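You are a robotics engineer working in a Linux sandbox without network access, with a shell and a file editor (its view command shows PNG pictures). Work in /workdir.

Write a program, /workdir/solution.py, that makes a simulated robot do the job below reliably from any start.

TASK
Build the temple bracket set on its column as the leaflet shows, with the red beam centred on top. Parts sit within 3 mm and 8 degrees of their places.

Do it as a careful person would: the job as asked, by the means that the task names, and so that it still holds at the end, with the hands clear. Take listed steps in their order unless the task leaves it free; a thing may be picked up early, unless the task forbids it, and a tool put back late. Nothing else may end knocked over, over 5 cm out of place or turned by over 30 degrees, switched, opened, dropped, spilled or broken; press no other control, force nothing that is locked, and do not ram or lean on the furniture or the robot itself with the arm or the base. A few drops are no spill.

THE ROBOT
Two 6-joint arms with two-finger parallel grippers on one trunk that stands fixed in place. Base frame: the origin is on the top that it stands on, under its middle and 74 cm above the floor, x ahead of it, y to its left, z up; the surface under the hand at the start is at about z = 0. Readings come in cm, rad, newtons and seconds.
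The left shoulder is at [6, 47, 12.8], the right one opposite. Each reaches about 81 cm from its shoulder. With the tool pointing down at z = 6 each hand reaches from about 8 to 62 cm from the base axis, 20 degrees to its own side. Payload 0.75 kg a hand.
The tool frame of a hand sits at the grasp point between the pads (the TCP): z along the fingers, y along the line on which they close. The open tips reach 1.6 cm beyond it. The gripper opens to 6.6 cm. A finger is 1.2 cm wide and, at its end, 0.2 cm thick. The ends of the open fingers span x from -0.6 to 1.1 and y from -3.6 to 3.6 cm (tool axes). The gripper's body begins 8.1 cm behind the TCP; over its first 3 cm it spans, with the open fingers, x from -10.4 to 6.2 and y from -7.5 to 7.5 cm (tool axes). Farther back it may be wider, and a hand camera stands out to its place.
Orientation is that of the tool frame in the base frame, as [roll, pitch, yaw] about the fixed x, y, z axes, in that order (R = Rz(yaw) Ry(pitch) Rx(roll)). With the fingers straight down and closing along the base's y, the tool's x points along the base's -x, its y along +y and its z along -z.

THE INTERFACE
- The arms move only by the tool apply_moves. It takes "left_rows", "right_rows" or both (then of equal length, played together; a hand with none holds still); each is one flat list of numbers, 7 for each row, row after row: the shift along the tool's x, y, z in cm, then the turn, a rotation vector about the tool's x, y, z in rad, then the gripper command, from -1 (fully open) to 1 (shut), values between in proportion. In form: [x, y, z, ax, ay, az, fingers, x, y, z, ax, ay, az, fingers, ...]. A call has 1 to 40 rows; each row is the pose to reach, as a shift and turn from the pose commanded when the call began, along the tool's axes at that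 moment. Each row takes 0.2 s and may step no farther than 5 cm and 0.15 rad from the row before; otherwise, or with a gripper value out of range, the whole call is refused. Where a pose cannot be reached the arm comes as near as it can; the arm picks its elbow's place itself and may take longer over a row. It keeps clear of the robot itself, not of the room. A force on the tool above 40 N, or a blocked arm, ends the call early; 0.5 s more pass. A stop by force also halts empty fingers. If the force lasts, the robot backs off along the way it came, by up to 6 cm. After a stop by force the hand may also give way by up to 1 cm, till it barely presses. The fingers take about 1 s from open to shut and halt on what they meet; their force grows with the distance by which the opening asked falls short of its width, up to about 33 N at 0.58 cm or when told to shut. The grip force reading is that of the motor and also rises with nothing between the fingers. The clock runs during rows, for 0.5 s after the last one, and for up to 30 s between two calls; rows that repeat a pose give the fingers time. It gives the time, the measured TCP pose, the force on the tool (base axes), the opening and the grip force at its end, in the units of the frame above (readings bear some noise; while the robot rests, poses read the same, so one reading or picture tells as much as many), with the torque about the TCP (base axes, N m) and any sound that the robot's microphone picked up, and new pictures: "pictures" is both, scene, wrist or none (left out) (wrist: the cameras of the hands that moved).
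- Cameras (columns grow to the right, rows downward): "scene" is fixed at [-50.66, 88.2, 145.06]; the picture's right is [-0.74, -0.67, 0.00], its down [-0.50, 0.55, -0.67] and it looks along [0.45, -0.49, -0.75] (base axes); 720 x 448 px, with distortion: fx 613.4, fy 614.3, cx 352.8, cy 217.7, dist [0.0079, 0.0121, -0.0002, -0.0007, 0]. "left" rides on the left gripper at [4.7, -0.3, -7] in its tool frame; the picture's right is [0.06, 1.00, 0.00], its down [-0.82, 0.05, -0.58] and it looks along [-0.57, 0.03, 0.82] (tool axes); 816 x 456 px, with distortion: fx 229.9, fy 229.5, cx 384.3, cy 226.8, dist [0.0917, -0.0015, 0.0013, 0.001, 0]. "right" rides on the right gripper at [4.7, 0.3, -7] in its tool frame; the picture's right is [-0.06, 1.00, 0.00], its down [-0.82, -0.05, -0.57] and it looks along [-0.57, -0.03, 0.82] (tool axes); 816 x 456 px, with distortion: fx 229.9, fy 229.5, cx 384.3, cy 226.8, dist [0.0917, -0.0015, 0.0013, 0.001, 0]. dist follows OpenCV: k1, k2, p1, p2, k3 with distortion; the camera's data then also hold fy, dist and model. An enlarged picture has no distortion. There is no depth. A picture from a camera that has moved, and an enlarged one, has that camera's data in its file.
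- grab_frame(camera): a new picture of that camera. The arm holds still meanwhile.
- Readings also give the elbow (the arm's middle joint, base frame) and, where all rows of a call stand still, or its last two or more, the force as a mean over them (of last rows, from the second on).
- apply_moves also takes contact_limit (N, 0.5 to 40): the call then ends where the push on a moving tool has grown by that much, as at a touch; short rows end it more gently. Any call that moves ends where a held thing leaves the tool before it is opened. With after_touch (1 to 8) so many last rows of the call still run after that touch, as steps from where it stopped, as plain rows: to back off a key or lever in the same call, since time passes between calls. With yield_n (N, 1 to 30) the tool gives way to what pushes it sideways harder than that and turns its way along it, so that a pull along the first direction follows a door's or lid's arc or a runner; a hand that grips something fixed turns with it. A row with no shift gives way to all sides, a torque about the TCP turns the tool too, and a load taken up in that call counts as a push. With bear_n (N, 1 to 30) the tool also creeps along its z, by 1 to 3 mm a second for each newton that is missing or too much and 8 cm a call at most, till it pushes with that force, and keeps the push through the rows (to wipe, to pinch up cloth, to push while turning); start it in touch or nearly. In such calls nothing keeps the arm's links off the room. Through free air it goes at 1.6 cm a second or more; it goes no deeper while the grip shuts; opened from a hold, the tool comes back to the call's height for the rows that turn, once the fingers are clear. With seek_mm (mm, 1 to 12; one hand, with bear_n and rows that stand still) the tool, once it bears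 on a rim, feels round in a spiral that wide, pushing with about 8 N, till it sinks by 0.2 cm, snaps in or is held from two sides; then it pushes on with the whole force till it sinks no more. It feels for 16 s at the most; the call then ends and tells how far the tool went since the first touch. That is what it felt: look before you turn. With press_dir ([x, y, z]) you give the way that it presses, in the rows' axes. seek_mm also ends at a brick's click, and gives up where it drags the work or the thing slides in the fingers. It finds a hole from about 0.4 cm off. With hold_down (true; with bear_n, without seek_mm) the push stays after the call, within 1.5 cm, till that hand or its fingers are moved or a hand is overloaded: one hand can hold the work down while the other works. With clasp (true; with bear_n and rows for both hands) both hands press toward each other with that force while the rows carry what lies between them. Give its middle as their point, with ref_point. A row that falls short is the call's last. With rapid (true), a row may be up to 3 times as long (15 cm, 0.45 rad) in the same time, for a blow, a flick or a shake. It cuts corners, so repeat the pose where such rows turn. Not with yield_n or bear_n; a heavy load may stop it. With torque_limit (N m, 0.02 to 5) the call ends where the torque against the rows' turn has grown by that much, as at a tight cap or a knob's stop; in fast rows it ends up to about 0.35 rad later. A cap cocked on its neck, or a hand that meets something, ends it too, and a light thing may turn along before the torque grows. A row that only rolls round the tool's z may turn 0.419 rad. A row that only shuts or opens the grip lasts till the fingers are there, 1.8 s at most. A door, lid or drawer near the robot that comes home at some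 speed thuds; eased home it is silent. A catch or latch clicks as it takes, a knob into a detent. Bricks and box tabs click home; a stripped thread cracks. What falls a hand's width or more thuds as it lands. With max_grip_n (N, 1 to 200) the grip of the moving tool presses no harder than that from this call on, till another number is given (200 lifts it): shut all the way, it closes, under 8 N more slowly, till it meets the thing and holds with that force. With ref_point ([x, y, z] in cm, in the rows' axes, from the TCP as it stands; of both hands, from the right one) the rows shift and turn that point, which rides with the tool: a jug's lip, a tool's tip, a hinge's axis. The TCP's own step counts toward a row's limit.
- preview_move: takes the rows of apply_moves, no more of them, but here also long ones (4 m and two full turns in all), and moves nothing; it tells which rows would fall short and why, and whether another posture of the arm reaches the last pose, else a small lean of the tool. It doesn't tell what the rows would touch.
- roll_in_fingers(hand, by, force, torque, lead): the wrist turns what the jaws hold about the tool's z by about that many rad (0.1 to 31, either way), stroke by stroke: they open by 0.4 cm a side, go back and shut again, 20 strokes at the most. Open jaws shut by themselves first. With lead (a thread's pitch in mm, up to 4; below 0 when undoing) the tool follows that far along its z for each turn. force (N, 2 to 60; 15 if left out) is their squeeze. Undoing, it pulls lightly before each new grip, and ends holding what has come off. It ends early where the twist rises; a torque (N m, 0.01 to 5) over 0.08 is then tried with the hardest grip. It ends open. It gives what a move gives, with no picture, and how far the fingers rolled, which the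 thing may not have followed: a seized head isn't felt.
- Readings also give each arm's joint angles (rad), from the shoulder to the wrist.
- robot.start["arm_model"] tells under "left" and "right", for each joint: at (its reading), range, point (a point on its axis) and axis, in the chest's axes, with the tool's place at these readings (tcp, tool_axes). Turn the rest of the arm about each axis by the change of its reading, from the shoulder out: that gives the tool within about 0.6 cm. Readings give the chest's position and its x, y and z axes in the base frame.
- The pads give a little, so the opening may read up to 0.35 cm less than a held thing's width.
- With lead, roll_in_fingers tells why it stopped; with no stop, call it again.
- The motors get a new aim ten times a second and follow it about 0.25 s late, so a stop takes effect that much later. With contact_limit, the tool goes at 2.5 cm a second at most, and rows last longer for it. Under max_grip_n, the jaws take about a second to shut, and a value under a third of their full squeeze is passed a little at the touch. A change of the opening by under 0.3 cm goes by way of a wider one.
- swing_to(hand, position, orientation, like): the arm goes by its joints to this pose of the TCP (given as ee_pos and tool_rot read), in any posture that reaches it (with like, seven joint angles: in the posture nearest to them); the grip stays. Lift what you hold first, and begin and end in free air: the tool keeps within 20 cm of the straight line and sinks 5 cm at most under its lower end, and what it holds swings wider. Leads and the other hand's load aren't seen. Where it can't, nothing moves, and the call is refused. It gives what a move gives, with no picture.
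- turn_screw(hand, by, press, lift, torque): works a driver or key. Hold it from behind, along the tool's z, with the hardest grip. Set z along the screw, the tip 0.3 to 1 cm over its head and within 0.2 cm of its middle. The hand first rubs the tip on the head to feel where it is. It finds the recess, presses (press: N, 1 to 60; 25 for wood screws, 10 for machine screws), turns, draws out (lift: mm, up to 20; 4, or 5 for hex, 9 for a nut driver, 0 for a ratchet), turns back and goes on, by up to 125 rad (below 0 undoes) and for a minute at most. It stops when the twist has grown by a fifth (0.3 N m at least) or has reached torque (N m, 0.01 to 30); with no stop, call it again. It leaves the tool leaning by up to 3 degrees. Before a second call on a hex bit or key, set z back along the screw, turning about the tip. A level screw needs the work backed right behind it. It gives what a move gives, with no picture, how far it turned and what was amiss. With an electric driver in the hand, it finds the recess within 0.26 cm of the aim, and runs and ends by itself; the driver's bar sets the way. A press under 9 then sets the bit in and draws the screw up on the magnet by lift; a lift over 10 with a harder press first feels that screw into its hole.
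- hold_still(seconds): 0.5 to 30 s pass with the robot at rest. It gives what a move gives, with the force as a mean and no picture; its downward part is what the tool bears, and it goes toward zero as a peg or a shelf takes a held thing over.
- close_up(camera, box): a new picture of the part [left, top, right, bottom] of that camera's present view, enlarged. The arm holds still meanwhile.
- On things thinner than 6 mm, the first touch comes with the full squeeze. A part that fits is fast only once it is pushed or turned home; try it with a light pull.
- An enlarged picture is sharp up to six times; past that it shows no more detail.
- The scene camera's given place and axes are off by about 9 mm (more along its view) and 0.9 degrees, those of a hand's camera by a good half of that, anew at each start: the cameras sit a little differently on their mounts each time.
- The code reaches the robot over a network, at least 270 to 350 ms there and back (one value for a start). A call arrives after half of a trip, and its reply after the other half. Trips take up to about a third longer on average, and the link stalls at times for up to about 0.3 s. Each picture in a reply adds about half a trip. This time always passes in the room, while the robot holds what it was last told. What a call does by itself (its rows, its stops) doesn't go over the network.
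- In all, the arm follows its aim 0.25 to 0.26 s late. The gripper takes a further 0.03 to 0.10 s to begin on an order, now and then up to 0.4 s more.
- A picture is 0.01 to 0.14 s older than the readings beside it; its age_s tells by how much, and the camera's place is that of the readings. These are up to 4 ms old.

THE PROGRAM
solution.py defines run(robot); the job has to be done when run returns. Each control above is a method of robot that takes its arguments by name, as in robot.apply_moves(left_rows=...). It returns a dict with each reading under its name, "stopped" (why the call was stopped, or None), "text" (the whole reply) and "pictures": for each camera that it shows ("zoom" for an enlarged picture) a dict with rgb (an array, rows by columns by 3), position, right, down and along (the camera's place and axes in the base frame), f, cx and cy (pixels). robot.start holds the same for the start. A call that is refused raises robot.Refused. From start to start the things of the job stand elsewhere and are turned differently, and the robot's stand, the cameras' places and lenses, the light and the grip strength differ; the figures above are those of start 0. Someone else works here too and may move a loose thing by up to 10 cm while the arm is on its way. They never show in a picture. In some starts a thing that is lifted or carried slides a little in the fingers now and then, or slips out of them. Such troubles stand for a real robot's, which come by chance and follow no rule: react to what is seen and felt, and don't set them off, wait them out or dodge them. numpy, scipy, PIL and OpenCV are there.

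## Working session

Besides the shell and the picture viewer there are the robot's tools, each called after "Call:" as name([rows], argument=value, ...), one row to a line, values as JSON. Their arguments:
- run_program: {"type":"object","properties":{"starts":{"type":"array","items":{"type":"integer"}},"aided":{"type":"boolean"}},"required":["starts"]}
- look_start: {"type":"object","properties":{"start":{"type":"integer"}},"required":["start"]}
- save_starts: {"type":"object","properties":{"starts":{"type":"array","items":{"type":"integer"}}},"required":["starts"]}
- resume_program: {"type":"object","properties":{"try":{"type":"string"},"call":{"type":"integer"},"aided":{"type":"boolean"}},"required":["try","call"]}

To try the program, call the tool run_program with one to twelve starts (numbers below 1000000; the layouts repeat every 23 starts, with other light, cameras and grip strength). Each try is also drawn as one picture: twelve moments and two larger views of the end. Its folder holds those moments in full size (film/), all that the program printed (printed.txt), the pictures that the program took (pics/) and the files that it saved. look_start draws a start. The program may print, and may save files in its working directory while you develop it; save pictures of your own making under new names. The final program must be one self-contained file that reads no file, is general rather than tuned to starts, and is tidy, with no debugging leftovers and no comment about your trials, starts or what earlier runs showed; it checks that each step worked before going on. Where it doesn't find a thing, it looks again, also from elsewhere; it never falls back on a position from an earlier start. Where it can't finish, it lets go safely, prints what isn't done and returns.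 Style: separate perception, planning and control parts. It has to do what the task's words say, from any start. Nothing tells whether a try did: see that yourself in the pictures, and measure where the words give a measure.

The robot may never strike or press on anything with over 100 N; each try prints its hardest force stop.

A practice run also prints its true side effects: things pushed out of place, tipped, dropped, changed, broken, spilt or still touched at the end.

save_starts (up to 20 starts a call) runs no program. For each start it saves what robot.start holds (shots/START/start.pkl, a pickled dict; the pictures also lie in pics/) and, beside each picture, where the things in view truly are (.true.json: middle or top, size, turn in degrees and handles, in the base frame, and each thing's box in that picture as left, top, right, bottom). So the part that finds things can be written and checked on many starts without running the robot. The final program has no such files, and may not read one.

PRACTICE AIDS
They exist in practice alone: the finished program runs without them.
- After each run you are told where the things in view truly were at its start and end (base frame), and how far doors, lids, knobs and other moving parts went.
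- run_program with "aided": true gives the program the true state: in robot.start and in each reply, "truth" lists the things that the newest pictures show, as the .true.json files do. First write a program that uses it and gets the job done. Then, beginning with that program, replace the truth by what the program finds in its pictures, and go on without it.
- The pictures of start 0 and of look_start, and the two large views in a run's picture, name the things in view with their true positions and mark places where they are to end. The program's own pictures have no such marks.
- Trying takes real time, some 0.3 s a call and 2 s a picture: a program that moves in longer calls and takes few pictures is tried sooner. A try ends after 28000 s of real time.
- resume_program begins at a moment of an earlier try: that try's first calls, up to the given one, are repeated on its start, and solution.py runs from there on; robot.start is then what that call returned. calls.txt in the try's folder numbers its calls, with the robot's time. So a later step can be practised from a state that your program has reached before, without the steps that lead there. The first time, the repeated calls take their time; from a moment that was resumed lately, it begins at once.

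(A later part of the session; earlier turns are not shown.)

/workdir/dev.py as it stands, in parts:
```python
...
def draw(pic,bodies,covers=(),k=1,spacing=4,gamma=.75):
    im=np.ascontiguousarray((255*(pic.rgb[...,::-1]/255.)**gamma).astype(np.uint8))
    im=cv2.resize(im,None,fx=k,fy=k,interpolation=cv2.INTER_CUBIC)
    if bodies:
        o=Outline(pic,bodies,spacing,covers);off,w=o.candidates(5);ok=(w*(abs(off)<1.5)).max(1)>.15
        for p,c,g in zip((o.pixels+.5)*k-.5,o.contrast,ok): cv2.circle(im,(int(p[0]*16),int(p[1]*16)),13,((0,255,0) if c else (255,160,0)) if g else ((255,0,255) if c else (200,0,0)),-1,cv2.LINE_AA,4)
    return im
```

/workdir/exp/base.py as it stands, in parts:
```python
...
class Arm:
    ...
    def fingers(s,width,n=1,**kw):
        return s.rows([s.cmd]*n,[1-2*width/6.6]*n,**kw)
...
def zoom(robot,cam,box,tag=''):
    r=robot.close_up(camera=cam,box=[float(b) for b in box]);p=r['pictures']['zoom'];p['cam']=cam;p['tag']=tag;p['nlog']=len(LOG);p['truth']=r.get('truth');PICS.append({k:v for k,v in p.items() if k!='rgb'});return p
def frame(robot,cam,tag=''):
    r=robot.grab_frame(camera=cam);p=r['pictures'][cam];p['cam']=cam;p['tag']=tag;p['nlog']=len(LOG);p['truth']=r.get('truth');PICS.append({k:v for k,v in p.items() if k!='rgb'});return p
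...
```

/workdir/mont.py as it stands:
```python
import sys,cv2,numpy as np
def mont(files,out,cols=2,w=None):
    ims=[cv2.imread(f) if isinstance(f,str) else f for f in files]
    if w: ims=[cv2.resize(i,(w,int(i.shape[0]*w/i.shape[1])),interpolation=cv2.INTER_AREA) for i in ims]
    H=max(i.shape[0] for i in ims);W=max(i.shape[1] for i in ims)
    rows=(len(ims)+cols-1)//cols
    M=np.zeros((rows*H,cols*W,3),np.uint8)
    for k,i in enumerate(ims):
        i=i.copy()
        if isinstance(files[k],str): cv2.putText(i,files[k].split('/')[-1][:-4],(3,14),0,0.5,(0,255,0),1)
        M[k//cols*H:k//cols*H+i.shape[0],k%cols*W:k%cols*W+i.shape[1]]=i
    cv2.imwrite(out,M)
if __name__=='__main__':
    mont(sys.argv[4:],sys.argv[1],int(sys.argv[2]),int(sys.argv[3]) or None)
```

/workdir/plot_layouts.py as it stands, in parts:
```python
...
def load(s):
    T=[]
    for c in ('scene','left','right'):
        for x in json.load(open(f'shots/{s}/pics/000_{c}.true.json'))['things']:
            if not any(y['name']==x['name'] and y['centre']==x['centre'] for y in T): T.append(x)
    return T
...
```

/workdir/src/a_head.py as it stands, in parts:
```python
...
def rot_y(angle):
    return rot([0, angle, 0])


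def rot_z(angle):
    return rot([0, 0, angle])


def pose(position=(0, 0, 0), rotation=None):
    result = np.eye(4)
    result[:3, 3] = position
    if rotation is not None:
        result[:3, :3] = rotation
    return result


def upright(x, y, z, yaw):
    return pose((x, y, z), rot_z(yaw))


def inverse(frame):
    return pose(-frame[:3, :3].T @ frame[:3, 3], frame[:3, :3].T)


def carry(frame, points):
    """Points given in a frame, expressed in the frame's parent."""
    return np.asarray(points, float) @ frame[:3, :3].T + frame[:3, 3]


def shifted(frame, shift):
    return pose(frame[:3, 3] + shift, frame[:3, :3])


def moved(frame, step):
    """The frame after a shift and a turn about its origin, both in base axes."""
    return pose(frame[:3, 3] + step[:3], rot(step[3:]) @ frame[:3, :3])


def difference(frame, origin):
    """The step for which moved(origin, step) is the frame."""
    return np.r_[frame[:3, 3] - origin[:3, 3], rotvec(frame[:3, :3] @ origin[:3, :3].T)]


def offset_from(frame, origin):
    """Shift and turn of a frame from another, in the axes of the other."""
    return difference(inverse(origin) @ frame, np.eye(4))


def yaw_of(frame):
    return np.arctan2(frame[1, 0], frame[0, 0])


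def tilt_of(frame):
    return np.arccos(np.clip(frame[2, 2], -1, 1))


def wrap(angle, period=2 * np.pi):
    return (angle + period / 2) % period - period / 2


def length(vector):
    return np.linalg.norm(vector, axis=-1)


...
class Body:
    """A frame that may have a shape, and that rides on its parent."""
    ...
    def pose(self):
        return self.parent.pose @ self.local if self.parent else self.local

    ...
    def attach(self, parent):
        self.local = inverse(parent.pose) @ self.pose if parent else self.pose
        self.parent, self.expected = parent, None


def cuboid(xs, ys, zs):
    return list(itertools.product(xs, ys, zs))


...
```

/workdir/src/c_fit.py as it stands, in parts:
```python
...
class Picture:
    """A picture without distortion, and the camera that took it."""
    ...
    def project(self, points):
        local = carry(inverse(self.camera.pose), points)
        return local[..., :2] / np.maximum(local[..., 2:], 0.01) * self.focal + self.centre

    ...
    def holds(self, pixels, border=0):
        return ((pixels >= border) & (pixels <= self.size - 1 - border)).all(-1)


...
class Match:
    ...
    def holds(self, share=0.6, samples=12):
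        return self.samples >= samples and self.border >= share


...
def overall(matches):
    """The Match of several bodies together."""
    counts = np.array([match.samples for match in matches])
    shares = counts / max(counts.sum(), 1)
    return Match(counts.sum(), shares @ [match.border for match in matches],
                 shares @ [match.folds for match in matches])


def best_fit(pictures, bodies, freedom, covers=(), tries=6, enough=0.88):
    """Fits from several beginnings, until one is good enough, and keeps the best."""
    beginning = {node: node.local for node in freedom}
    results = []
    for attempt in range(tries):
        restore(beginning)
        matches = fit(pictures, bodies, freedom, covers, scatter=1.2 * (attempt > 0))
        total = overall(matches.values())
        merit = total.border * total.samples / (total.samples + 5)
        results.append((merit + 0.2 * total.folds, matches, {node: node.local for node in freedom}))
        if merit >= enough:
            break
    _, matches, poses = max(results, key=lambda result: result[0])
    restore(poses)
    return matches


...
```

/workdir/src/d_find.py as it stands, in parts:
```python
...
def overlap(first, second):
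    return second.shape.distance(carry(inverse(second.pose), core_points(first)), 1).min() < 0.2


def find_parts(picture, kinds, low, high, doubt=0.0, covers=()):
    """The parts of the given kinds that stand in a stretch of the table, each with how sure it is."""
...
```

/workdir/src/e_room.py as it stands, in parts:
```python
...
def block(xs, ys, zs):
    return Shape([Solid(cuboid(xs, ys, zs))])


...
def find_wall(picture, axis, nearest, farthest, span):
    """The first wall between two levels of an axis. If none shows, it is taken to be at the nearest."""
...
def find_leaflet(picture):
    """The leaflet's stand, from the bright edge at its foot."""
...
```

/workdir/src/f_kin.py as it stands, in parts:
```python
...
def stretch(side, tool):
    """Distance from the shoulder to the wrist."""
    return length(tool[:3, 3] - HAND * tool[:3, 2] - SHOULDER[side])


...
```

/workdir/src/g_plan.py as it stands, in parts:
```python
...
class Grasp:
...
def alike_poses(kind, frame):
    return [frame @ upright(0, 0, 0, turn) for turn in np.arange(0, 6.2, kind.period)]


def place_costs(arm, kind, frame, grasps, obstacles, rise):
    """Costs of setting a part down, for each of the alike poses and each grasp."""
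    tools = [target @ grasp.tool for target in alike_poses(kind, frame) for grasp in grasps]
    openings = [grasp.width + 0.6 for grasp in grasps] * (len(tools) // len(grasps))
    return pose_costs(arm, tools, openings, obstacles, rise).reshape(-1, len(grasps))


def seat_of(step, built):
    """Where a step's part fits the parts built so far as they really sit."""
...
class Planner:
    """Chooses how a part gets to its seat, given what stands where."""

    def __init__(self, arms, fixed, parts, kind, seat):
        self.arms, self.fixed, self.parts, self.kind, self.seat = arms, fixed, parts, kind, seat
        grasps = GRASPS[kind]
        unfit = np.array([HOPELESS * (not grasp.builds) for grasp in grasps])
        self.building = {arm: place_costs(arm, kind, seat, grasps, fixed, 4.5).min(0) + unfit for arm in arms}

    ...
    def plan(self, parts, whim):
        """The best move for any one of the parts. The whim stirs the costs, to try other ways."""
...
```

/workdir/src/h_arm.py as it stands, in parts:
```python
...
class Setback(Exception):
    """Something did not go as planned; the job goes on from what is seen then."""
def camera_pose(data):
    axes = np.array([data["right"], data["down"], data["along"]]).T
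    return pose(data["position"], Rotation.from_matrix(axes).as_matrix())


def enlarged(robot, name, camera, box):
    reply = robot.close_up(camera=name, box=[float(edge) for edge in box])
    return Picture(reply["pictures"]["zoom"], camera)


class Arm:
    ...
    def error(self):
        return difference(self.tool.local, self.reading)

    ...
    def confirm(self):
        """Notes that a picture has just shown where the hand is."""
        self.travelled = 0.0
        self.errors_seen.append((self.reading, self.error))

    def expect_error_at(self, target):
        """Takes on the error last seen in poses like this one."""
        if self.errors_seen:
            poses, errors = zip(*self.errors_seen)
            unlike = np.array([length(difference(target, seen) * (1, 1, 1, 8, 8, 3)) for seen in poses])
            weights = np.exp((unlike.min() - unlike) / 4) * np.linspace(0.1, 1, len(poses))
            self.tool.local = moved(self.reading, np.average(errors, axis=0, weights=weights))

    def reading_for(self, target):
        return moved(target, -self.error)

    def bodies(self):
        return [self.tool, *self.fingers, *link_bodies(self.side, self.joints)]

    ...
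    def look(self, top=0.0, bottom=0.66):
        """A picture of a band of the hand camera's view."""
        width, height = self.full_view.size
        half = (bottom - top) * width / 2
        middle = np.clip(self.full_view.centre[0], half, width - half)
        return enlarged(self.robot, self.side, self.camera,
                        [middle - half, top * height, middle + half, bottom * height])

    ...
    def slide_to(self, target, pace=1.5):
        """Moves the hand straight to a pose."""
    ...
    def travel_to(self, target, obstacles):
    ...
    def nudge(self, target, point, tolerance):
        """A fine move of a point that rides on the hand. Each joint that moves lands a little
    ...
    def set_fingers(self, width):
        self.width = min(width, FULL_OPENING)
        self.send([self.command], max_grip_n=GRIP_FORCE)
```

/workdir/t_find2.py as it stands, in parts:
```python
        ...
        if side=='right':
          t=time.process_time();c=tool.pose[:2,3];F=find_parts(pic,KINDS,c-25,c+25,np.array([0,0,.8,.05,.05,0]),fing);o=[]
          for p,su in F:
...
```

```bash
cd /workdir && cat > src/i_watch.py <<'E'
# ======================================================================
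# Perception: keeping track of the bench
# ======================================================================

NEEDED = {kind: sum(step.kind is kind for step in STEPS) for kind in KINDS}
BENCH_LOW, BENCH_HIGH = np.array([0.0, -84.0]), np.array([76.0, 42.0])

# Likely errors along and about a part's own axes.
UNKNOWN_SEAT = np.array([0.15, 0.1, 0.25, 0.04, 0.04, 0.05])
SLIPPED = np.array([0.5, 0.1, 0.4, 0.03, 0.15, 0.04])


def play_of(kind):
    """How far a part can shift once it is built in."""
    if kind is LARGE_BLOCK:
        return np.array([0.03, 0.03, 0.01, 0.006, 0.006, 0.02])
    if kind is SMALL_BLOCK:
        return np.array([0.03, 0.03, 0.015, 0.006, 0.006, 0.04])
    return np.array([0.08, 0.04, 0.015, 0.008, 0.008, 0.012])


class Bench:
    """What stands where, as the cameras show it."""

    def __init__(self, robot, arms):
        self.robot, self.arms = robot, arms
        lens = robot.start["pictures"]["scene"]
        self.scene = Body(None, camera_pose(lens))
        self.scene_view = Picture(lens, self.scene)
        self.loose, self.built, self.room = [], [], []

    def fixed(self):
        return [TABLE, MAST, *BASES, *self.room, *self.built]

    def missing(self):
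        present = [part.kind for part in self.loose + self.built]
        return [kind for kind in KINDS if present.count(kind) < NEEDED[kind]]

    def scene_picture(self, points):
        pixels = np.clip(self.scene_view.project(np.array(points)), 0, self.scene_view.size)
        return enlarged(self.robot, "scene", self.scene, [*pixels.min(0), *pixels.max(0)])

    def robot_bodies(self):
        return [MAST, *BASES, *(body for arm in self.arms for body in arm.bodies())]

    def survey(self):
        """Finds the loose parts anew with the scene camera."""
        found = []
        kinds = [kind for kind in KINDS if sum(part.kind is kind for part in self.built) < NEEDED[kind]]
        for first in np.linspace(BENCH_LOW[1], BENCH_HIGH[1] - 42, 4):
            picture = self.scene_picture(cuboid((BENCH_LOW[0], BENCH_HIGH[0]), (first, first + 42), [0]))
            low, high = (BENCH_LOW[0], first - 8), (BENCH_HIGH[0], first + 50)
            found += find_parts(picture, kinds, low, high, covers=self.robot_bodies() + self.built)
        self.loose = []
        for part, sureness in sorted(found, key=lambda entry: -entry[1]):
            if sureness > 0.65 and part.kind in self.missing() and not any(
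                    overlap(part, other) for other in self.loose + self.built):
                self.loose.append(part)

    def measure_room(self):
        picture = self.scene_picture(cuboid((20, 75), (-90, 30), [0]))
        outermost = min(carry(part.pose, part.shape.corners)[:, 1].min() for part in self.loose + self.built)
        leaflet = find_leaflet(picture)
        behind = Body(block((0, 30), (-150, 150), (-1, 150)), pose((leaflet.pose[0, 3] + 19.5, 0, 0)))
        self.room = [find_wall(picture, 1, min(outermost - 1.5, SHOULDER["right"][1] - 9), -95, (20, 70)),
                     leaflet, behind]

    def recentre(self, arm):
        """Shifts all that the scene camera has placed so that it agrees with an arm's readings."""
        shift = -arm.error[:3] * (1, 1, 0)
        for body in [self.scene, arm.tool, *self.loose]:
            body.local = shifted(body.local, shift)
        arm.errors_seen.clear()
        arm.confirm()

    def calibrate(self, arm):
        """Finds where the hand's camera sits, from the outline of the fingers."""
        freedom = {arm.camera: np.array([0.3, 0.3, 0.5, 0.005, 0.005, 0.005])}
        matches = best_fit([arm.look(0.2, 0.75)], arm.fingers, freedom, tries=40, enough=1)
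        return all(match.holds(0.75) for match in matches.values())

    def scan(self, arm, centre, radius, kinds, reach=4.0):
        """Looks for parts around a place with a hand's camera. Those that lie within reach of
        where they were known to be also tell where the hand is. Gives the parts seen."""
        picture = arm.look(0, 0.75)
        covers = arm.fingers + self.built
        doubt = np.array([0, 0, 0.6, 0.04, 0.04, 0])
        found = [entry for entry in find_parts(picture, kinds, centre[:2] - radius, centre[:2] + radius, doubt, covers)
                 if entry[1] > 0.6]
        if not found:
            return []
        eye = arm.camera.pose[:3, 3]
        for part, _ in found:
            ray = carry(part.pose, 1.5 * UP) - eye
            part.local = upright(*(eye + ray * (1.5 - eye[2]) / ray[2])[:2], 0, yaw_of(part.pose))
            part.attach(arm.tool)
            part.attach(None)
        parts = [part for part, _ in found]
        freedom = {arm.tool: np.array([0.05, 0.05, 0.5, 0.035, 0.035, 0.005]), **{part: SLIDE for part in parts}}
        matches = best_fit([picture], parts, freedom, covers, tries=4)
        found = [(part, sureness) for part, sureness in found if matches[part].holds()]

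        pairs = {}
        for part, old in sorted(itertools.product(dict(found), self.loose), key=lambda pair: apart(*pair)):
            if part.kind is old.kind and apart(part, old) < reach and part not in pairs and old not in pairs.values():
                pairs[part] = old
        if pairs:
            register([arm.tool, *parts], pairs)
            arm.confirm()
        seen = []
        for part, sureness in found:
            if part in pairs:
                pairs[part].local = part.local
                seen.append(pairs[part])
            elif sureness > 0.8:
                seen.append(self.adopt(part, pairs.values()))
        return seen

    def adopt(self, part, confirmed):
        """Takes a part seen in a new place for a missing one, or else for the nearest of its kind."""
        others = [old for old in self.loose if old.kind is part.kind and old not in confirmed]
        if part.kind in self.missing():
            self.loose.append(part)
        elif others:
            moved_one = min(others, key=lambda old: apart(old, part))
            moved_one.local = part.local
            return moved_one
        return part

    def sight(self, arm, part):
        """Finds the hand's pose over a part that it is about to take."""
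        if part.parent:
            return self.sight_structure(arm, part, {part: play_of(part.kind)})[part].holds()
        others = [other for other in self.loose if other is not part and apart(other, part) < 14]
        freedom = {arm.tool: arm.doubt, **{other: SLIDE for other in others}}
        picture = arm.look(0, 0.66)
        best_fit([picture], [part], {arm.tool: arm.doubt}, arm.fingers + self.built)
        good = fit([picture], [part, *others], {**freedom, arm.tool: arm.doubt / 2}, arm.fingers + self.built)[part].holds()
        if good:
            arm.confirm()
        return good

    def sight_held(self, arm, picture):
        """Finds the held part's pose in the hand."""
        part = arm.held
        in_tool_axes = np.abs(np.kron(np.eye(2), part.local[:3, :3].T))
        if best_fit([picture], [part], {part: in_tool_axes @ SLIPPED / 4}, arm.fingers, 2, 0.6)[part].holds(0.55):
            return True
        return best_fit([picture], [part], {part: in_tool_axes @ SLIPPED}, arm.fingers, 12, 0.8)[part].holds(0.45)

    def sight_structure(self, arm, part, freedom, picture=None):
        """Finds the hand's pose at the structure, and that of a part on or over it."""
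        freedom = {arm.tool: arm.doubt, **{old: play_of(old.kind) for old in self.built[1:]}, **freedom}
        matches = best_fit([picture or arm.look()], [*self.built, part], freedom, arm.fingers, 8, 0.8)
        if overall([matches[old] for old in self.built]).holds(0.55):
            arm.confirm()
        return matches


def apart(first, second):
    return length(first.pose[:2, 3] - second.pose[:2, 3])


def register(bodies, pairs):
    """Turns and shifts bodies together so that the new poses in the pairs agree with the old ones."""
    turns = np.array([wrap(yaw_of(old.pose) - yaw_of(new.pose), new.kind.period) for new, old in pairs.items()])
    turns = turns[np.abs(turns) < 0.15]
    change = upright(0, 0, 0, np.median(turns) if turns.size else 0)
    change[:3, 3] = np.median([(old.pose - change @ new.pose)[:3, 3] for new, old in pairs.items()], axis=0)
    for body in bodies:
        body.local = change @ body.local


E
cat > src/j_build.py <<'E'
# ======================================================================
# Control: the job
# ======================================================================

REST = {"left": pose((34, 44, 26), DOWN), "right": pose((32, -42, 27), DOWN)}
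LOOKOUTS = {"left": [(20, 26), (42, 26), (45, 12), (22, 8)],
            "right": [(20, -12), (42, -14), (24, -30), (45, -32), (45, -46), (28, -46)]}
IN_GRIP = np.array([0.06, 0.04, 0.05, 0.012, 0.025, 0.012])  # likely slip, in the tool's axes


def outlook(side, x, y, height):
    """A pose that looks down on a place, leaning outward as far as the reach demands."""
    heading = np.arctan2(y - SHOULDER[side][1], x - SHOULDER[side][0])
    for lean in np.arange(0, 1.0, 0.1):
        tool = pose((x, y, 0), rot_z(heading) @ rot_y(-lean) @ DOWN) @ pose((0, 0, -height / np.cos(lean)))
        if stretch(side, tool) < 57:
            break
    return tool


def within_reach(arm, tool):
    """The pose, drawn in toward the shoulder if the arm cannot stretch so far."""
    inward = (SHOULDER[arm.side] - tool[:3, 3]) * (1, 1, 0)
    for _ in range(60):
        tool = shifted(tool, 0.3 * inward / length(inward) * (stretch(arm.side, arm.reading_for(tool)) > 59.7))
    return tool


class Builder:
    def __init__(self, robot):
        self.arms = [Arm(robot, side) for side in SIDES]
        self.bench = Bench(robot, self.arms)
        self.unsettled = None  # a part left on the structure that is not known to be in its place
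        self.move = None

    # ---- getting about

    def obstacles(self, arm):
        others = [body for other in self.arms if other is not arm for body in other.bodies()]
        return self.bench.fixed() + self.bench.loose + others + [self.unsettled] * bool(self.unsettled)

    def park(self, arm):
        if length(difference(arm.tool.pose, REST[arm.side]) * (1, 1, 1, 10, 10, 10)) > 4:
            arm.travel_to(REST[arm.side], self.obstacles(arm))

    def go(self, arm, target):
        for other in self.arms:
            if other is not arm:
                self.park(other)
        arm.expect_error_at(target)
        arm.travel_to(within_reach(arm, target), self.obstacles(arm))

    def nearest_arm(self, frame):
        return min(self.arms, key=lambda arm: length(frame[:3, 3] - SHOULDER[arm.side]))

    # ---- finding things

    def begin(self):
        for arm in self.arms:
            self.park(arm)
            if not self.bench.calibrate(arm):
                raise Setback(f"the {arm.side} camera does not show the fingers clearly")
        self.bench.survey()
        column = next((part for part in self.bench.loose if part.kind is COLUMN), None)
        if column:
            self.bench.measure_room()
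            arm = self.nearest_arm(column.pose)
            self.go(arm, outlook(arm.side, *column.pose[:2, 3], 19))
            if self.bench.scan(arm, column.pose[:3, 3], 20, KINDS, 7):
                self.bench.recentre(arm)
        self.bench.measure_room()
        self.search()
        column = next((part for part in self.bench.loose if part.kind is COLUMN), None)
        if not column:
            raise Setback("the column is not to be seen")
        self.bench.loose.remove(column)
        self.bench.built.append(column)

    def search(self):
        """Looks for missing parts with the hands' cameras."""
        for arm in self.arms:
            for x, y in LOOKOUTS[arm.side]:
                if self.bench.missing():
                    self.go(arm, outlook(arm.side, x, y, 23))
                    self.bench.scan(arm, np.array([x, y]), 22, KINDS)

    # ---- handling parts

    def take(self, move):
        arm, part = move.arm, move.part
        planned = part.pose
        arm.width = FULL_OPENING
        self.go(arm, shifted(planned @ move.tool @ pose((0, 0, -5)), 4 * UP))
        if not part.parent:
            near = [other.kind for other in self.bench.loose if apart(other, part) < 12]
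            if part not in self.bench.scan(arm, planned[:3, 3], 16, [kind for kind in KINDS if kind in near]):
                self.bench.loose.remove(part)
                raise Setback(f"the {part.kind.name} is not where it was")
            part.local = min(alike_poses(part.kind, part.pose), key=lambda frame: abs(difference(frame, planned)[5]))
            if length(difference(part.pose, planned) * (1, 1, 1, 8, 8, 8)) > 2.5:
                raise Setback(f"the {part.kind.name} has moved")
        arm.width = min(move.grasp.width + 1.5, FULL_OPENING)
        self.require_sight(arm, part) if part.parent else None
        arm.slide_to(shifted(part.pose @ move.tool, 2.6 * UP), 2.5)
        self.require_sight(arm, part)
        arm.slide_to(shifted(part.pose @ move.tool, 0.15 * UP))
        for _ in range(4):
            self.require_sight(arm, part)
            grip = carry(arm.tool.pose, PAD)
            miss = np.abs(carry(part.pose @ move.tool, PAD) - grip).max()
            if miss > 0.1:
                arm.nudge(part.pose @ move.tool, grip, np.array([0.04, 0.04, 0.06, 0.02, 0.02, 0.015]))
            if miss < 0.3:
                break
        self.close_on(arm, part, move)

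    def require_sight(self, arm, part):
        if not self.bench.sight(arm, part):
            raise Setback(f"the {part.kind.name} does not show under the hand")

    def close_on(self, arm, part, move):
        seen = inverse(arm.tool.pose) @ part.pose
        arm.set_fingers(0)
        if abs(arm.opening - move.grasp.width + 0.1) > 0.4:
            arm.set_fingers(move.grasp.width + 1.5)
            raise Setback(f"the fingers did not close squarely on the {part.kind.name}")
        slip = difference(seen @ move.tool @ pose(PAD), pose(PAD)) * (1, 0, 1, 0, 1, 0)
        from_structure = part.parent is not None
        part.attach(arm.tool)
        part.expected = part.local = moved(pose(PAD), slip) @ pose(-PAD) @ inverse(move.grasp.tool)
        arm.held, self.unsettled, self.move = part, None, move
        if not from_structure:
            self.bench.loose.remove(part)
            arm.slide_to(shifted(arm.tool.pose, 2.5 * UP))
            arm.slide_to(within_reach(arm, shifted(arm.tool.pose @ pose((0, 0, -1.5)), 2 * UP)), 3)

    def let_go(self, arm):
        part, arm.held = arm.held, None
        part.attach(None)
        arm.set_fingers(arm.opening + 0.9)
        return part

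    def withdraw(self, arm, height):
        arm.slide_to(within_reach(arm, shifted(arm.tool.pose, 2 * UP)))
        arm.width = FULL_OPENING
        arm.slide_to(within_reach(arm, arm.tool.pose @ pose((0, 0, 2 - height))), 3)

    def best_alike(self, arm, frame, obstacles):
        """Which of the alike poses at a place the held part is best brought to."""
        arm.expect_error_at(frame @ inverse(arm.held.local))
        grasp = Grasp(inverse(arm.held.local), arm.opening, 0, True)
        return np.argmin(place_costs(arm, arm.held.kind, frame, [grasp], obstacles, 2))

    def set_down(self, arm, spot):
        part = arm.held
        spot = alike_poses(part.kind, spot)[self.best_alike(arm, spot, self.bench.fixed() + self.bench.loose)]
        self.go(arm, shifted(spot, 5.5 * UP) @ inverse(part.local))
        if not self.bench.sight_held(arm, arm.look()):
            raise Setback(f"the {part.kind.name} does not show in the hand")
        arm.slide_to(shifted(spot, 1.2 * UP) @ inverse(part.local), 2)
        arm.slide_to(shifted(spot, -0.4 * UP) @ inverse(part.local), 0.6)
        self.let_go(arm)
        part.local = upright(*part.pose[:2, 3], 0, yaw_of(part.pose))
        self.bench.loose.append(part)
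        self.withdraw(arm, 6)

    # ---- building

    def insert(self, arm, step):
        part, bench = arm.held, self.bench
        choice = self.best_alike(arm, seat_of(step, bench.built), bench.fixed())
        in_part_axes = np.abs(np.kron(np.eye(2), part.local[:3, :3].T))
        span = max(min(part.shape.high[0], 6), 2.5)
        tolerance = np.array([0.02, 0.02, 0.08, 0.07 / span, 0.07 / span, 0.025 / span])

        def seat():
            return alike_poses(step.kind, seat_of(step, bench.built))[choice]

        def above(height):
            return shifted(seat(), height * UP) @ inverse(part.local)

        def observe(picture=None):
            matches = bench.sight_structure(arm, part, {part: in_part_axes @ IN_GRIP}, picture)
            if arm.travelled > 3 or not matches[part].holds(0.45):
                raise Setback(f"the {part.kind.name} and its seat do not show clearly")
            return offset_from(part.pose, seat())

        self.go(arm, above(step.entry + 4))
        picture = arm.look()
        if not bench.sight_held(arm, picture):
            raise Setback(f"the {part.kind.name} does not show in the hand")
        if np.abs(offset_from(part.local, part.expected) / (in_part_axes @ IN_GRIP)).max() > 3:
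            part.expected = part.local
        observe(picture)
        arm.slide_to(above(step.entry + 0.9))
        stuck, last = 0, np.inf
        for _ in range(25):
            offset = observe()
            height = offset[2]
            miss = max(abs(offset[0]), abs(offset[1]) + span * abs(offset[5]) / 2)
            stuck = stuck + 1 if last < step.entry + 0.1 and height > last - 0.08 else 0
            last = height
            if height < 0.2 or stuck >= 2:
                break
            if height > step.entry - 0.2 and (miss > 0.06 or height > step.entry + 0.55):
                aim = step.entry + 0.25
            else:
                aim = max(height - 0.6, 0.03)
            arm.nudge(above(aim), part.pose[:3, 3], tolerance)
        if height > step.entry - 0.35:
            arm.slide_to(above(step.entry + 2))
            raise Setback(f"the {part.kind.name} does not go in")
        target = seat()
        self.unsettled = self.let_go(arm)
        part.local = target @ upright(*offset[:2], 0, offset[5])
        part.attach(bench.built[step.base])
        self.withdraw(arm, 3.5 if part.kind.material == WOOD else 7)
        return self.inspect(arm, step)

    def inspect(self, arm, step):
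        """Checks that the part just left on the structure sits in its place."""
        part, bench = self.unsettled, self.bench
        if not bench.sight_structure(arm, part, {part: UNKNOWN_SEAT})[part].holds(0.55):
            self.unsettled = None
            raise Setback(f"the {part.kind.name} does not show on the structure")
        seat = seat_of(step, bench.built)
        offset = min((offset_from(frame, seat) for frame in alike_poses(part.kind, part.pose)),
                     key=lambda offset: abs(offset[5]))
        if (np.abs(offset) > (0.2, 0.2, 0.25, 0.08, 0.08, 0.12)).any():
            return False
        part.expected = part.local = inverse(part.parent.pose) @ seat @ upright(*offset[:2], 0, offset[5])
        bench.built.append(part)
        self.unsettled = None
        return True

    def advance(self, step, whim):
        """Does the next thing that the step needs. Tells whether the step is done."""
        bench = self.bench
        holder = next((arm for arm in self.arms if arm.held), None)
        if holder and self.move.spot is None:
            return self.insert(holder, step)
        if holder:
            self.set_down(holder, self.move.spot)
            return False
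        parts = [self.unsettled] if self.unsettled else [part for part in bench.loose if part.kind is step.kind]
        if not parts:
            for arm in self.arms:
                self.park(arm)
            bench.survey()
            self.search()
            if not any(part.kind is step.kind for part in bench.loose):
                raise Setback(f"no {step.kind.name} is to be seen")
            return False
        move = Planner(self.arms, bench.fixed(), bench.loose, step.kind, seat_of(step, bench.built)).plan(parts, whim)
        if move.cost >= HOPELESS:
            raise Setback(f"the {step.kind.name} cannot be brought to its place")
        self.take(move)
        return False

    def recover(self):
        for arm in self.arms:
            if arm.held and arm.opening < self.move.grasp.width - 0.6:
                arm.held = None
            if not arm.held and arm.tool.pose[2, 3] < 6:
                arm.slide_to(within_reach(arm, shifted(arm.tool.pose, 4 * UP)))

    def build(self):
        self.begin()
        setbacks = 0
        while len(self.bench.built) < len(STEPS) and setbacks < 4:
            try:
                if self.advance(STEPS[len(self.bench.built)], 1.5 * setbacks):
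                    setbacks = 0
            except Setback as setback:
                print(setback)
                setbacks += 1
                self.recover()
        for arm in self.arms:
            self.park(arm)


def run(robot):
    Builder(robot).build()
E
cat > devlayer.py <<'E'


# ---------------- dev layer (never in the final program) ----------------
import pickle, time, traceback, io, os
_L=open('log.txt','w');_S={'t':0,'n':0,'fits':[],'calls':0,'pics':[],'B':None}
def _log(*a): _L.write('%6.1f c%d '%(_S['t'],_S['calls'])+' '.join(map(str,a))+'\n');_L.flush()
def _v(v): return '['+' '.join('%.2f'%x for x in v[:3])+'|'+' '.join('%.1f'%np.degrees(x) for x in v[3:])+']'
def _nm(b): return ''.join(w[0] for w in b.kind.name.split()) if hasattr(b,'kind') else 'x'
_SH={id(o):(n,) for n,o in list(globals().items()) if isinstance(o,(Shape,Kind))}
_SH.update({id(k.shape):('KINDS',i) for i,k in enumerate(KINDS)});_SH.update({id(v):('FINGERS',k) for k,v in FINGERS.items()})
class _P(pickle.Pickler):
    def persistent_id(s,o):
        if id(o) in _SH: return _SH[id(o)]
        if isinstance(o,np.ndarray) and o.size>100000: return ('rgb',)
        if isinstance(o,_Robot): return ('robot',)
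def _dump(o):
    b=io.BytesIO();_P(b).dump(o);return b.getvalue()
class _Robot:
    def __init__(s,r): s.r=r;s.start=r.start;s.Refused=r.Refused
    def __getattr__(s,n):
        def f(**k):
            r=getattr(s.r,n)(**k);_S['calls']+=1;_S['t']=r.get('t',_S['t'])
            if r.get('stopped') or 'ound' in r['text']: _log('REPLY',r.get('stopped'),[l for l in r['text'].split('\n') if 'ound' in l])
            if r.get('truth'): _S['truth']=r['truth']
            return r
        return f
def _wrap(owner,name,after=None,before=None):
    f=owner[name] if isinstance(owner,dict) else getattr(owner,name)
    def g(*a,**k):
        if before: before(*a,**k)
        r=f(*a,**k)
        if after: after(r,*a,**k)
        return r
    owner.__setitem__(name,g) if isinstance(owner,dict) else setattr(owner,name,g)
def _pic(r,robot,name,*a): r.number=_S['n'];r.name=name;_S['n']+=1
_wrap(globals(),'enlarged',_pic)
def _bf0(*a,**k): _S['pre']=_dump((a,k));_S['t0']=time.process_time()
def _bf1(r,*a,**k):
    _log(' fit%d'%len(_S['fits']),'p',*[p.number for p in a[0]],' '.join('%s %d:%.2f'%(_nm(b),m.samples,m.border) for b,m in r.items() if m.samples or b is a[1][-1]),'%.1fs'%(time.process_time()-_S['t0']))
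    _S['fits'].append((_S['pre'],_dump((a,k))))
_wrap(globals(),'best_fit',_bf1,_bf0)
def _fp(r,*a,**k):
    _log(' find%d'%len(_S['pics']),'p',a[0].number,'; '.join('%s %.2f (%.1f %.1f %.0f t%.0f)'%(_nm(p),s,*p.pose[:2,3],np.degrees(yaw_of(p.pose)),np.degrees(tilt_of(p.pose))) for p,s in r));_S['pics'].append(_dump((a,k,r)))
_wrap(globals(),'find_parts',_fp)
def _ss(r,s,arm,part,*a,**k):
    st=STEPS[min(len(s.built),len(STEPS)-1)];seat=seat_of(st,s.built)
    o=min((offset_from(part.pose,f) for f in alike_poses(part.kind,seat)),key=lambda o:abs(o[5]))
    _log('   off',_v(o),'err',_v(arm.error),*(('slip',_v(difference(part.local,part.expected))) if arm.held else ()))
_wrap(Bench,'sight_structure',_ss)
_wrap(Bench,'sight',lambda r,s,arm,part:_log('   sight',r,'tool',_v(offset_from(arm.tool.pose,part.pose@_S['move'].tool)),'err',_v(arm.error)))
_wrap(Bench,'measure_room',lambda r,s:_log('room',[b.pose[:2,3].round(1).tolist() for b in s.room[:3]],len(s.room)))
def _tk(s,m):
    _S['move']=m;g=m.grasp.tool
    _log('TAKE',m.arm.side,_nm(m.part),m.part.pose[:3,3].round(1),'cost %.1f lean %.0f roll %.0f at'%(m.cost,np.degrees(np.arcsin(g[2,0])),np.degrees(length(difference(m.tool,g)[3:]))),carry(g,PAD).round(1),'spot',None if m.spot is None else m.spot[:2,3])
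_wrap(Builder,'take',lambda r,s,m:_log('  opening',m.arm.opening),_tk)
_wrap(Builder,'insert',None,lambda s,arm,step,*a:_log('INSERT',STEPS.index(step),arm.side))
_wrap(Builder,'set_down',None,lambda s,arm,*a:_log('SETDOWN',arm.side))
_wrap(Builder,'inspect',lambda r,s,arm,step:_log('INSPECT',STEPS.index(step),r))
_wrap(Builder,'advance',None,lambda s,*a:_S.setdefault('states',{}).__setitem__(_S['calls'],_dump(s)))
_wrap(Setback,'__init__',None,lambda s,*a:_log('SETBACK',*a))
_run=run
def run(robot):
    try: _run(_Robot(robot))
    except Exception: _log(traceback.format_exc());print(traceback.format_exc()[-900:])
    finally:
        _log('END cpu %.0f'%time.process_time());pickle.dump({k:_S.get(k) for k in('fits','pics','states')},open('dev.pkl','wb'))
E
cat >> dev.py <<'E'
import io
class _U(pickle.Unpickler):
    def persistent_load(s,p):
        if p[0] in('rgb','robot'): return None
        o=globals()[p[0]]
        return o if len(p)==1 else (o[p[1]].shape if p[0]=='KINDS' else o[p[1]])
    def find_class(s,m,n): return globals()[n] if n in globals() and not m.startswith(('numpy','scipy','builtins')) else super().find_class(m,n)
class Run:
    def __init__(s,name):
        s.dir=glob.glob(f'/workdir/runs/{name}')[0];s.D=pickle.load(open(s.dir+'/dev.pkl','rb'))
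        s.files=sorted(glob.glob(s.dir+'/pics/*zoom.png'),key=lambda f:int(os.path.basename(f).split('_')[0]))
    def fill(s,p): p.rgb=cv2.imread(s.files[p.number])[...,::-1].astype(np.float32);return p
    def fit(s,i,post=1):
        a,k=_U(io.BytesIO(s.D['fits'][i][post])).load();[s.fill(p) for p in a[0]];return a,k
    def find(s,i):
        a,k,r=_U(io.BytesIO(s.D['pics'][i])).load();s.fill(a[0]);return a,k,r
    def state(s,c): return _U(io.BytesIO(s.D['states'][c])).load()
E
cat > show.py <<'E'
"""show.py run [cols width] items: N = fit after, -N = fit before, fN = find, pN = picture"""
from dev import *
R=Run(sys.argv[1]);ims=[]
for x in sys.argv[4:]:
    n=len(ims)
    if x[0]=='f': a,k,r=R.find(int(x[1:]));ims.append(draw(a[0],[p for p,_ in r]))
    elif x[0]=='p': ims.append(cv2.imread(R.files[int(x[1:])]))
    else:
        a,k=R.fit(abs(int(x)),x[0]!='-');ims+=[draw(p,a[1],a[3] if len(a)>3 else (),spacing=6) for p in a[0]]
    for im in ims[n:]: cv2.putText(im,x,(4,22),0,.8,(0,255,255),2)
mont(ims,'v/a.png',int(sys.argv[2]),int(sys.argv[3]) or None)
E
cat > mk.sh <<'E'
#!/bin/bash
cd /workdir; cat src/*.py > solution.py; if [ "$1" != final ]; then cat devlayer.py $1 >> solution.py; fi; python3 -c "import solution" && wc -l solution.py
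E
chmod +x mk.sh; cat > exp/stop3.py <<'E'
del STEPS[5:]
E
./mk.sh exp/stop3.py
```

```text
1843 solution.py
```

Call:
run_program(starts=[2,13])

```text
start 2: the program ran to its end; ended at 2 s after 2 calls; force stops 0; side effects: none; picture: runs/009_start2/film.png
truly, at the start (base frame, cm): stone-footed column middle [38.2, -31.9, 4.5], turned 92.0 degrees; large bearing block middle [25.0, -21.3, 1.8], turned -164.0 degrees; short reddish arm middle [14.0, -10.3, 1.6], turned -110.0 degrees; short black arm middle [31.1, 7.8, 1.6], turned -139.0 degrees; long reddish arm middle [51.1, 6.3, 1.6], turned 67.0 degrees; long black arm middle [49.0, -26.9, 1.6], turned 75.0 degrees; small bearing block middle [38.1, -20.0, 1.2], turned 23.0 degrees; small bearing block middle [46.2, -49.7, 1.2], turned -174.0 degrees; small bearing block middle [44.4, -61.0, 1.2], turned -113.0 degrees; small bearing block middle [16.6, -33.1, 1.2], turned 167.0 degrees; small bearing block middle [40.1, -50.9, 1.2], turned 154.0 degrees; small bearing block middle [30.9, -73.2, 1.2], turned 83.0 degrees; small bearing block middle [25.6, -34.4, 1.2], turned 160.0 degrees; eave beam middle [27.1, -59.6, 1.2], turned 18.0 degrees; lattice panel middle [39.8, 38.0, 6.5], turned 0.0 degrees; arch panel middle [39.8, 33.6, 6.5], turned 0.0 degrees
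truly, at the end (base frame, cm): stone-footed column middle [38.2, -31.9, 4.5], turned 92.0 degrees; large bearing block middle [25.0, -21.3, 1.8], turned -164.0 degrees; short reddish arm middle [14.0, -10.3, 1.6], turned -110.0 degrees; short black arm middle [31.1, 7.8, 1.6], turned -139.0 degrees; long reddish arm middle [51.1, 6.3, 1.6], turned 67.0 degrees; long black arm middle [49.0, -26.9, 1.6], turned 75.0 degrees; small bearing block middle [38.1, -20.0, 1.2], turned 23.0 degrees; small bearing block middle [46.2, -49.7, 1.2], turned -174.0 degrees; small bearing block middle [44.4, -61.0, 1.2], turned -113.0 degrees; small bearing block middle [16.6, -33.1, 1.2], turned 167.0 degrees; small bearing block middle [40.1, -50.9, 1.2], turned 154.0 degrees; small bearing block middle [30.9, -73.2, 1.2], turned 83.0 degrees; small bearing block middle [25.6, -34.4, 1.2], turned 160.0 degrees; eave beam middle [27.1, -59.6, 1.2], turned 18.0 degrees; lattice panel middle [39.8, 38.0, 6.5], turned 0.0 degrees; arch panel middle [39.8, 33.6, 6.5], turned 0.0 degrees
lution.py", line 1776, in run
    Builder(robot).build()
    ~~~~~~~~~~~~~~~~~~~~^^
  File "solution.py", line 1761, in build
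    self.begin()
    ~~~~~~~~~~^^
  File "solution.py", line 1554, in begin
    if not self.bench.calibrate(arm):
           ~~~~~~~~~~~~~~~~~~~~^^^^^
  File "solution.py", line 1399, in calibrate
    matches = best_fit([arm.look(0.2, 0.75)], arm.fingers, freedom, tries=40, enough=1)
  File "solution.py", line 1806, in g
    if before: before(*a,**k)
               ~~~~~~^^^^^^^^
  File "solution.py", line 1813, in _bf0
    def _bf0(*a,**k): _S['pre']=_dump((a,k));_S['t0']=time.process_time()
                                ~~~~~^^^^^^^
  File "solution.py", line 1793, in _dump
    b=io.BytesIO();_P(b).dump(o);return b.getvalue()
                   ~~~~~~~~~~^^^
_pickle.PicklingError: Can't pickle <class '<run_path>.Picture'>: import of module '<run_path>' failed

start 13: the program ran to its end; ended at 2 s after 2 calls; force stops 0; side effects: none; picture: runs/009_start13/film.png
truly, at the start (base frame, cm): stone-footed column middle [18.1, -8.0, 4.5], turned -27.0 degrees; large bearing block middle [14.7, 7.6, 1.8], turned 6.0 degrees; short reddish arm middle [28.8, 11.7, 1.6], turned -61.0 degrees; short black arm middle [9.7, 22.2, 1.6], turned 175.0 degrees; long reddish arm middle [48.5, 21.6, 1.6], turned 121.0 degrees; long black arm middle [34.0, -12.8, 1.6], turned 102.0 degrees; small bearing block middle [34.4, -41.3, 1.2], turned -31.0 degrees; small bearing block middle [46.9, -20.4, 1.2], turned -71.0 degrees; small bearing block middle [26.9, -38.0, 1.2], turned 6.0 degrees; small bearing block middle [32.0, -55.6, 1.2], turned -30.0 degrees; small bearing block middle [25.3, -24.0, 1.2], turned 70.0 degrees; small bearing block middle [32.3, -31.1, 1.2], turned -144.0 degrees; small bearing block middle [43.0, -10.9, 1.2], turned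 43.0 degrees; eave beam middle [43.7, -47.9, 1.2], turned 107.0 degrees; arch panel middle [39.8, 48.6, 6.5], turned 0.0 degrees; lattice panel middle [39.8, 44.2, 6.5], turned 0.0 degrees
truly, at the end (base frame, cm): stone-footed column middle [18.1, -8.0, 4.5], turned -27.0 degrees; large bearing block middle [14.7, 7.6, 1.8], turned 6.0 degrees; short reddish arm middle [28.8, 11.7, 1.6], turned -61.0 degrees; short black arm middle [9.7, 22.2, 1.6], turned 175.0 degrees; long reddish arm middle [48.5, 21.6, 1.6], turned 121.0 degrees; long black arm middle [34.0, -12.8, 1.6], turned 102.0 degrees; small bearing block middle [34.4, -41.3, 1.2], turned -31.0 degrees; small bearing block middle [46.9, -20.4, 1.2], turned -71.0 degrees; small bearing block middle [26.9, -38.0, 1.2], turned 6.0 degrees; small bearing block middle [32.0, -55.6, 1.2], turned -30.0 degrees; small bearing block middle [25.3, -24.0, 1.2], turned 70.0 degrees; small bearing block middle [32.3, -31.1, 1.2], turned -144.0 degrees; small bearing block middle [43.0, -10.9, 1.2], turned 43.0 degrees; eave beam middle [43.7, -47.9, 1.2], turned 107.0 degrees; arch panel middle [39.8, 48.6, 6.5], turned 0.0 degrees; lattice panel middle [39.8, 44.2, 6.5], turned 0.0 degrees
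lution.py", line 1776, in run
    Builder(robot).build()
    ~~~~~~~~~~~~~~~~~~~~^^
  File "solution.py", line 1761, in build
    self.begin()
    ~~~~~~~~~~^^
  File "solution.py", line 1554, in begin
    if not self.bench.calibrate(arm):
           ~~~~~~~~~~~~~~~~~~~~^^^^^
  File "solution.py", line 1399, in calibrate
    matches = best_fit([arm.look(0.2, 0.75)], arm.fingers, freedom, tries=40, enough=1)
  File "solution.py", line 1806, in g
    if before: before(*a,**k)
               ~~~~~~^^^^^^^^
  File "solution.py", line 1813, in _bf0
    def _bf0(*a,**k): _S['pre']=_dump((a,k));_S['t0']=time.process_time()
                                ~~~~~^^^^^^^
  File "solution.py", line 1793, in _dump
    b=io.BytesIO();_P(b).dump(o);return b.getvalue()
                   ~~~~~~~~~~^^^
_pickle.PicklingError: Can't pickle <class '<run_path>.Picture'>: import of module '<run_path>' failed
```

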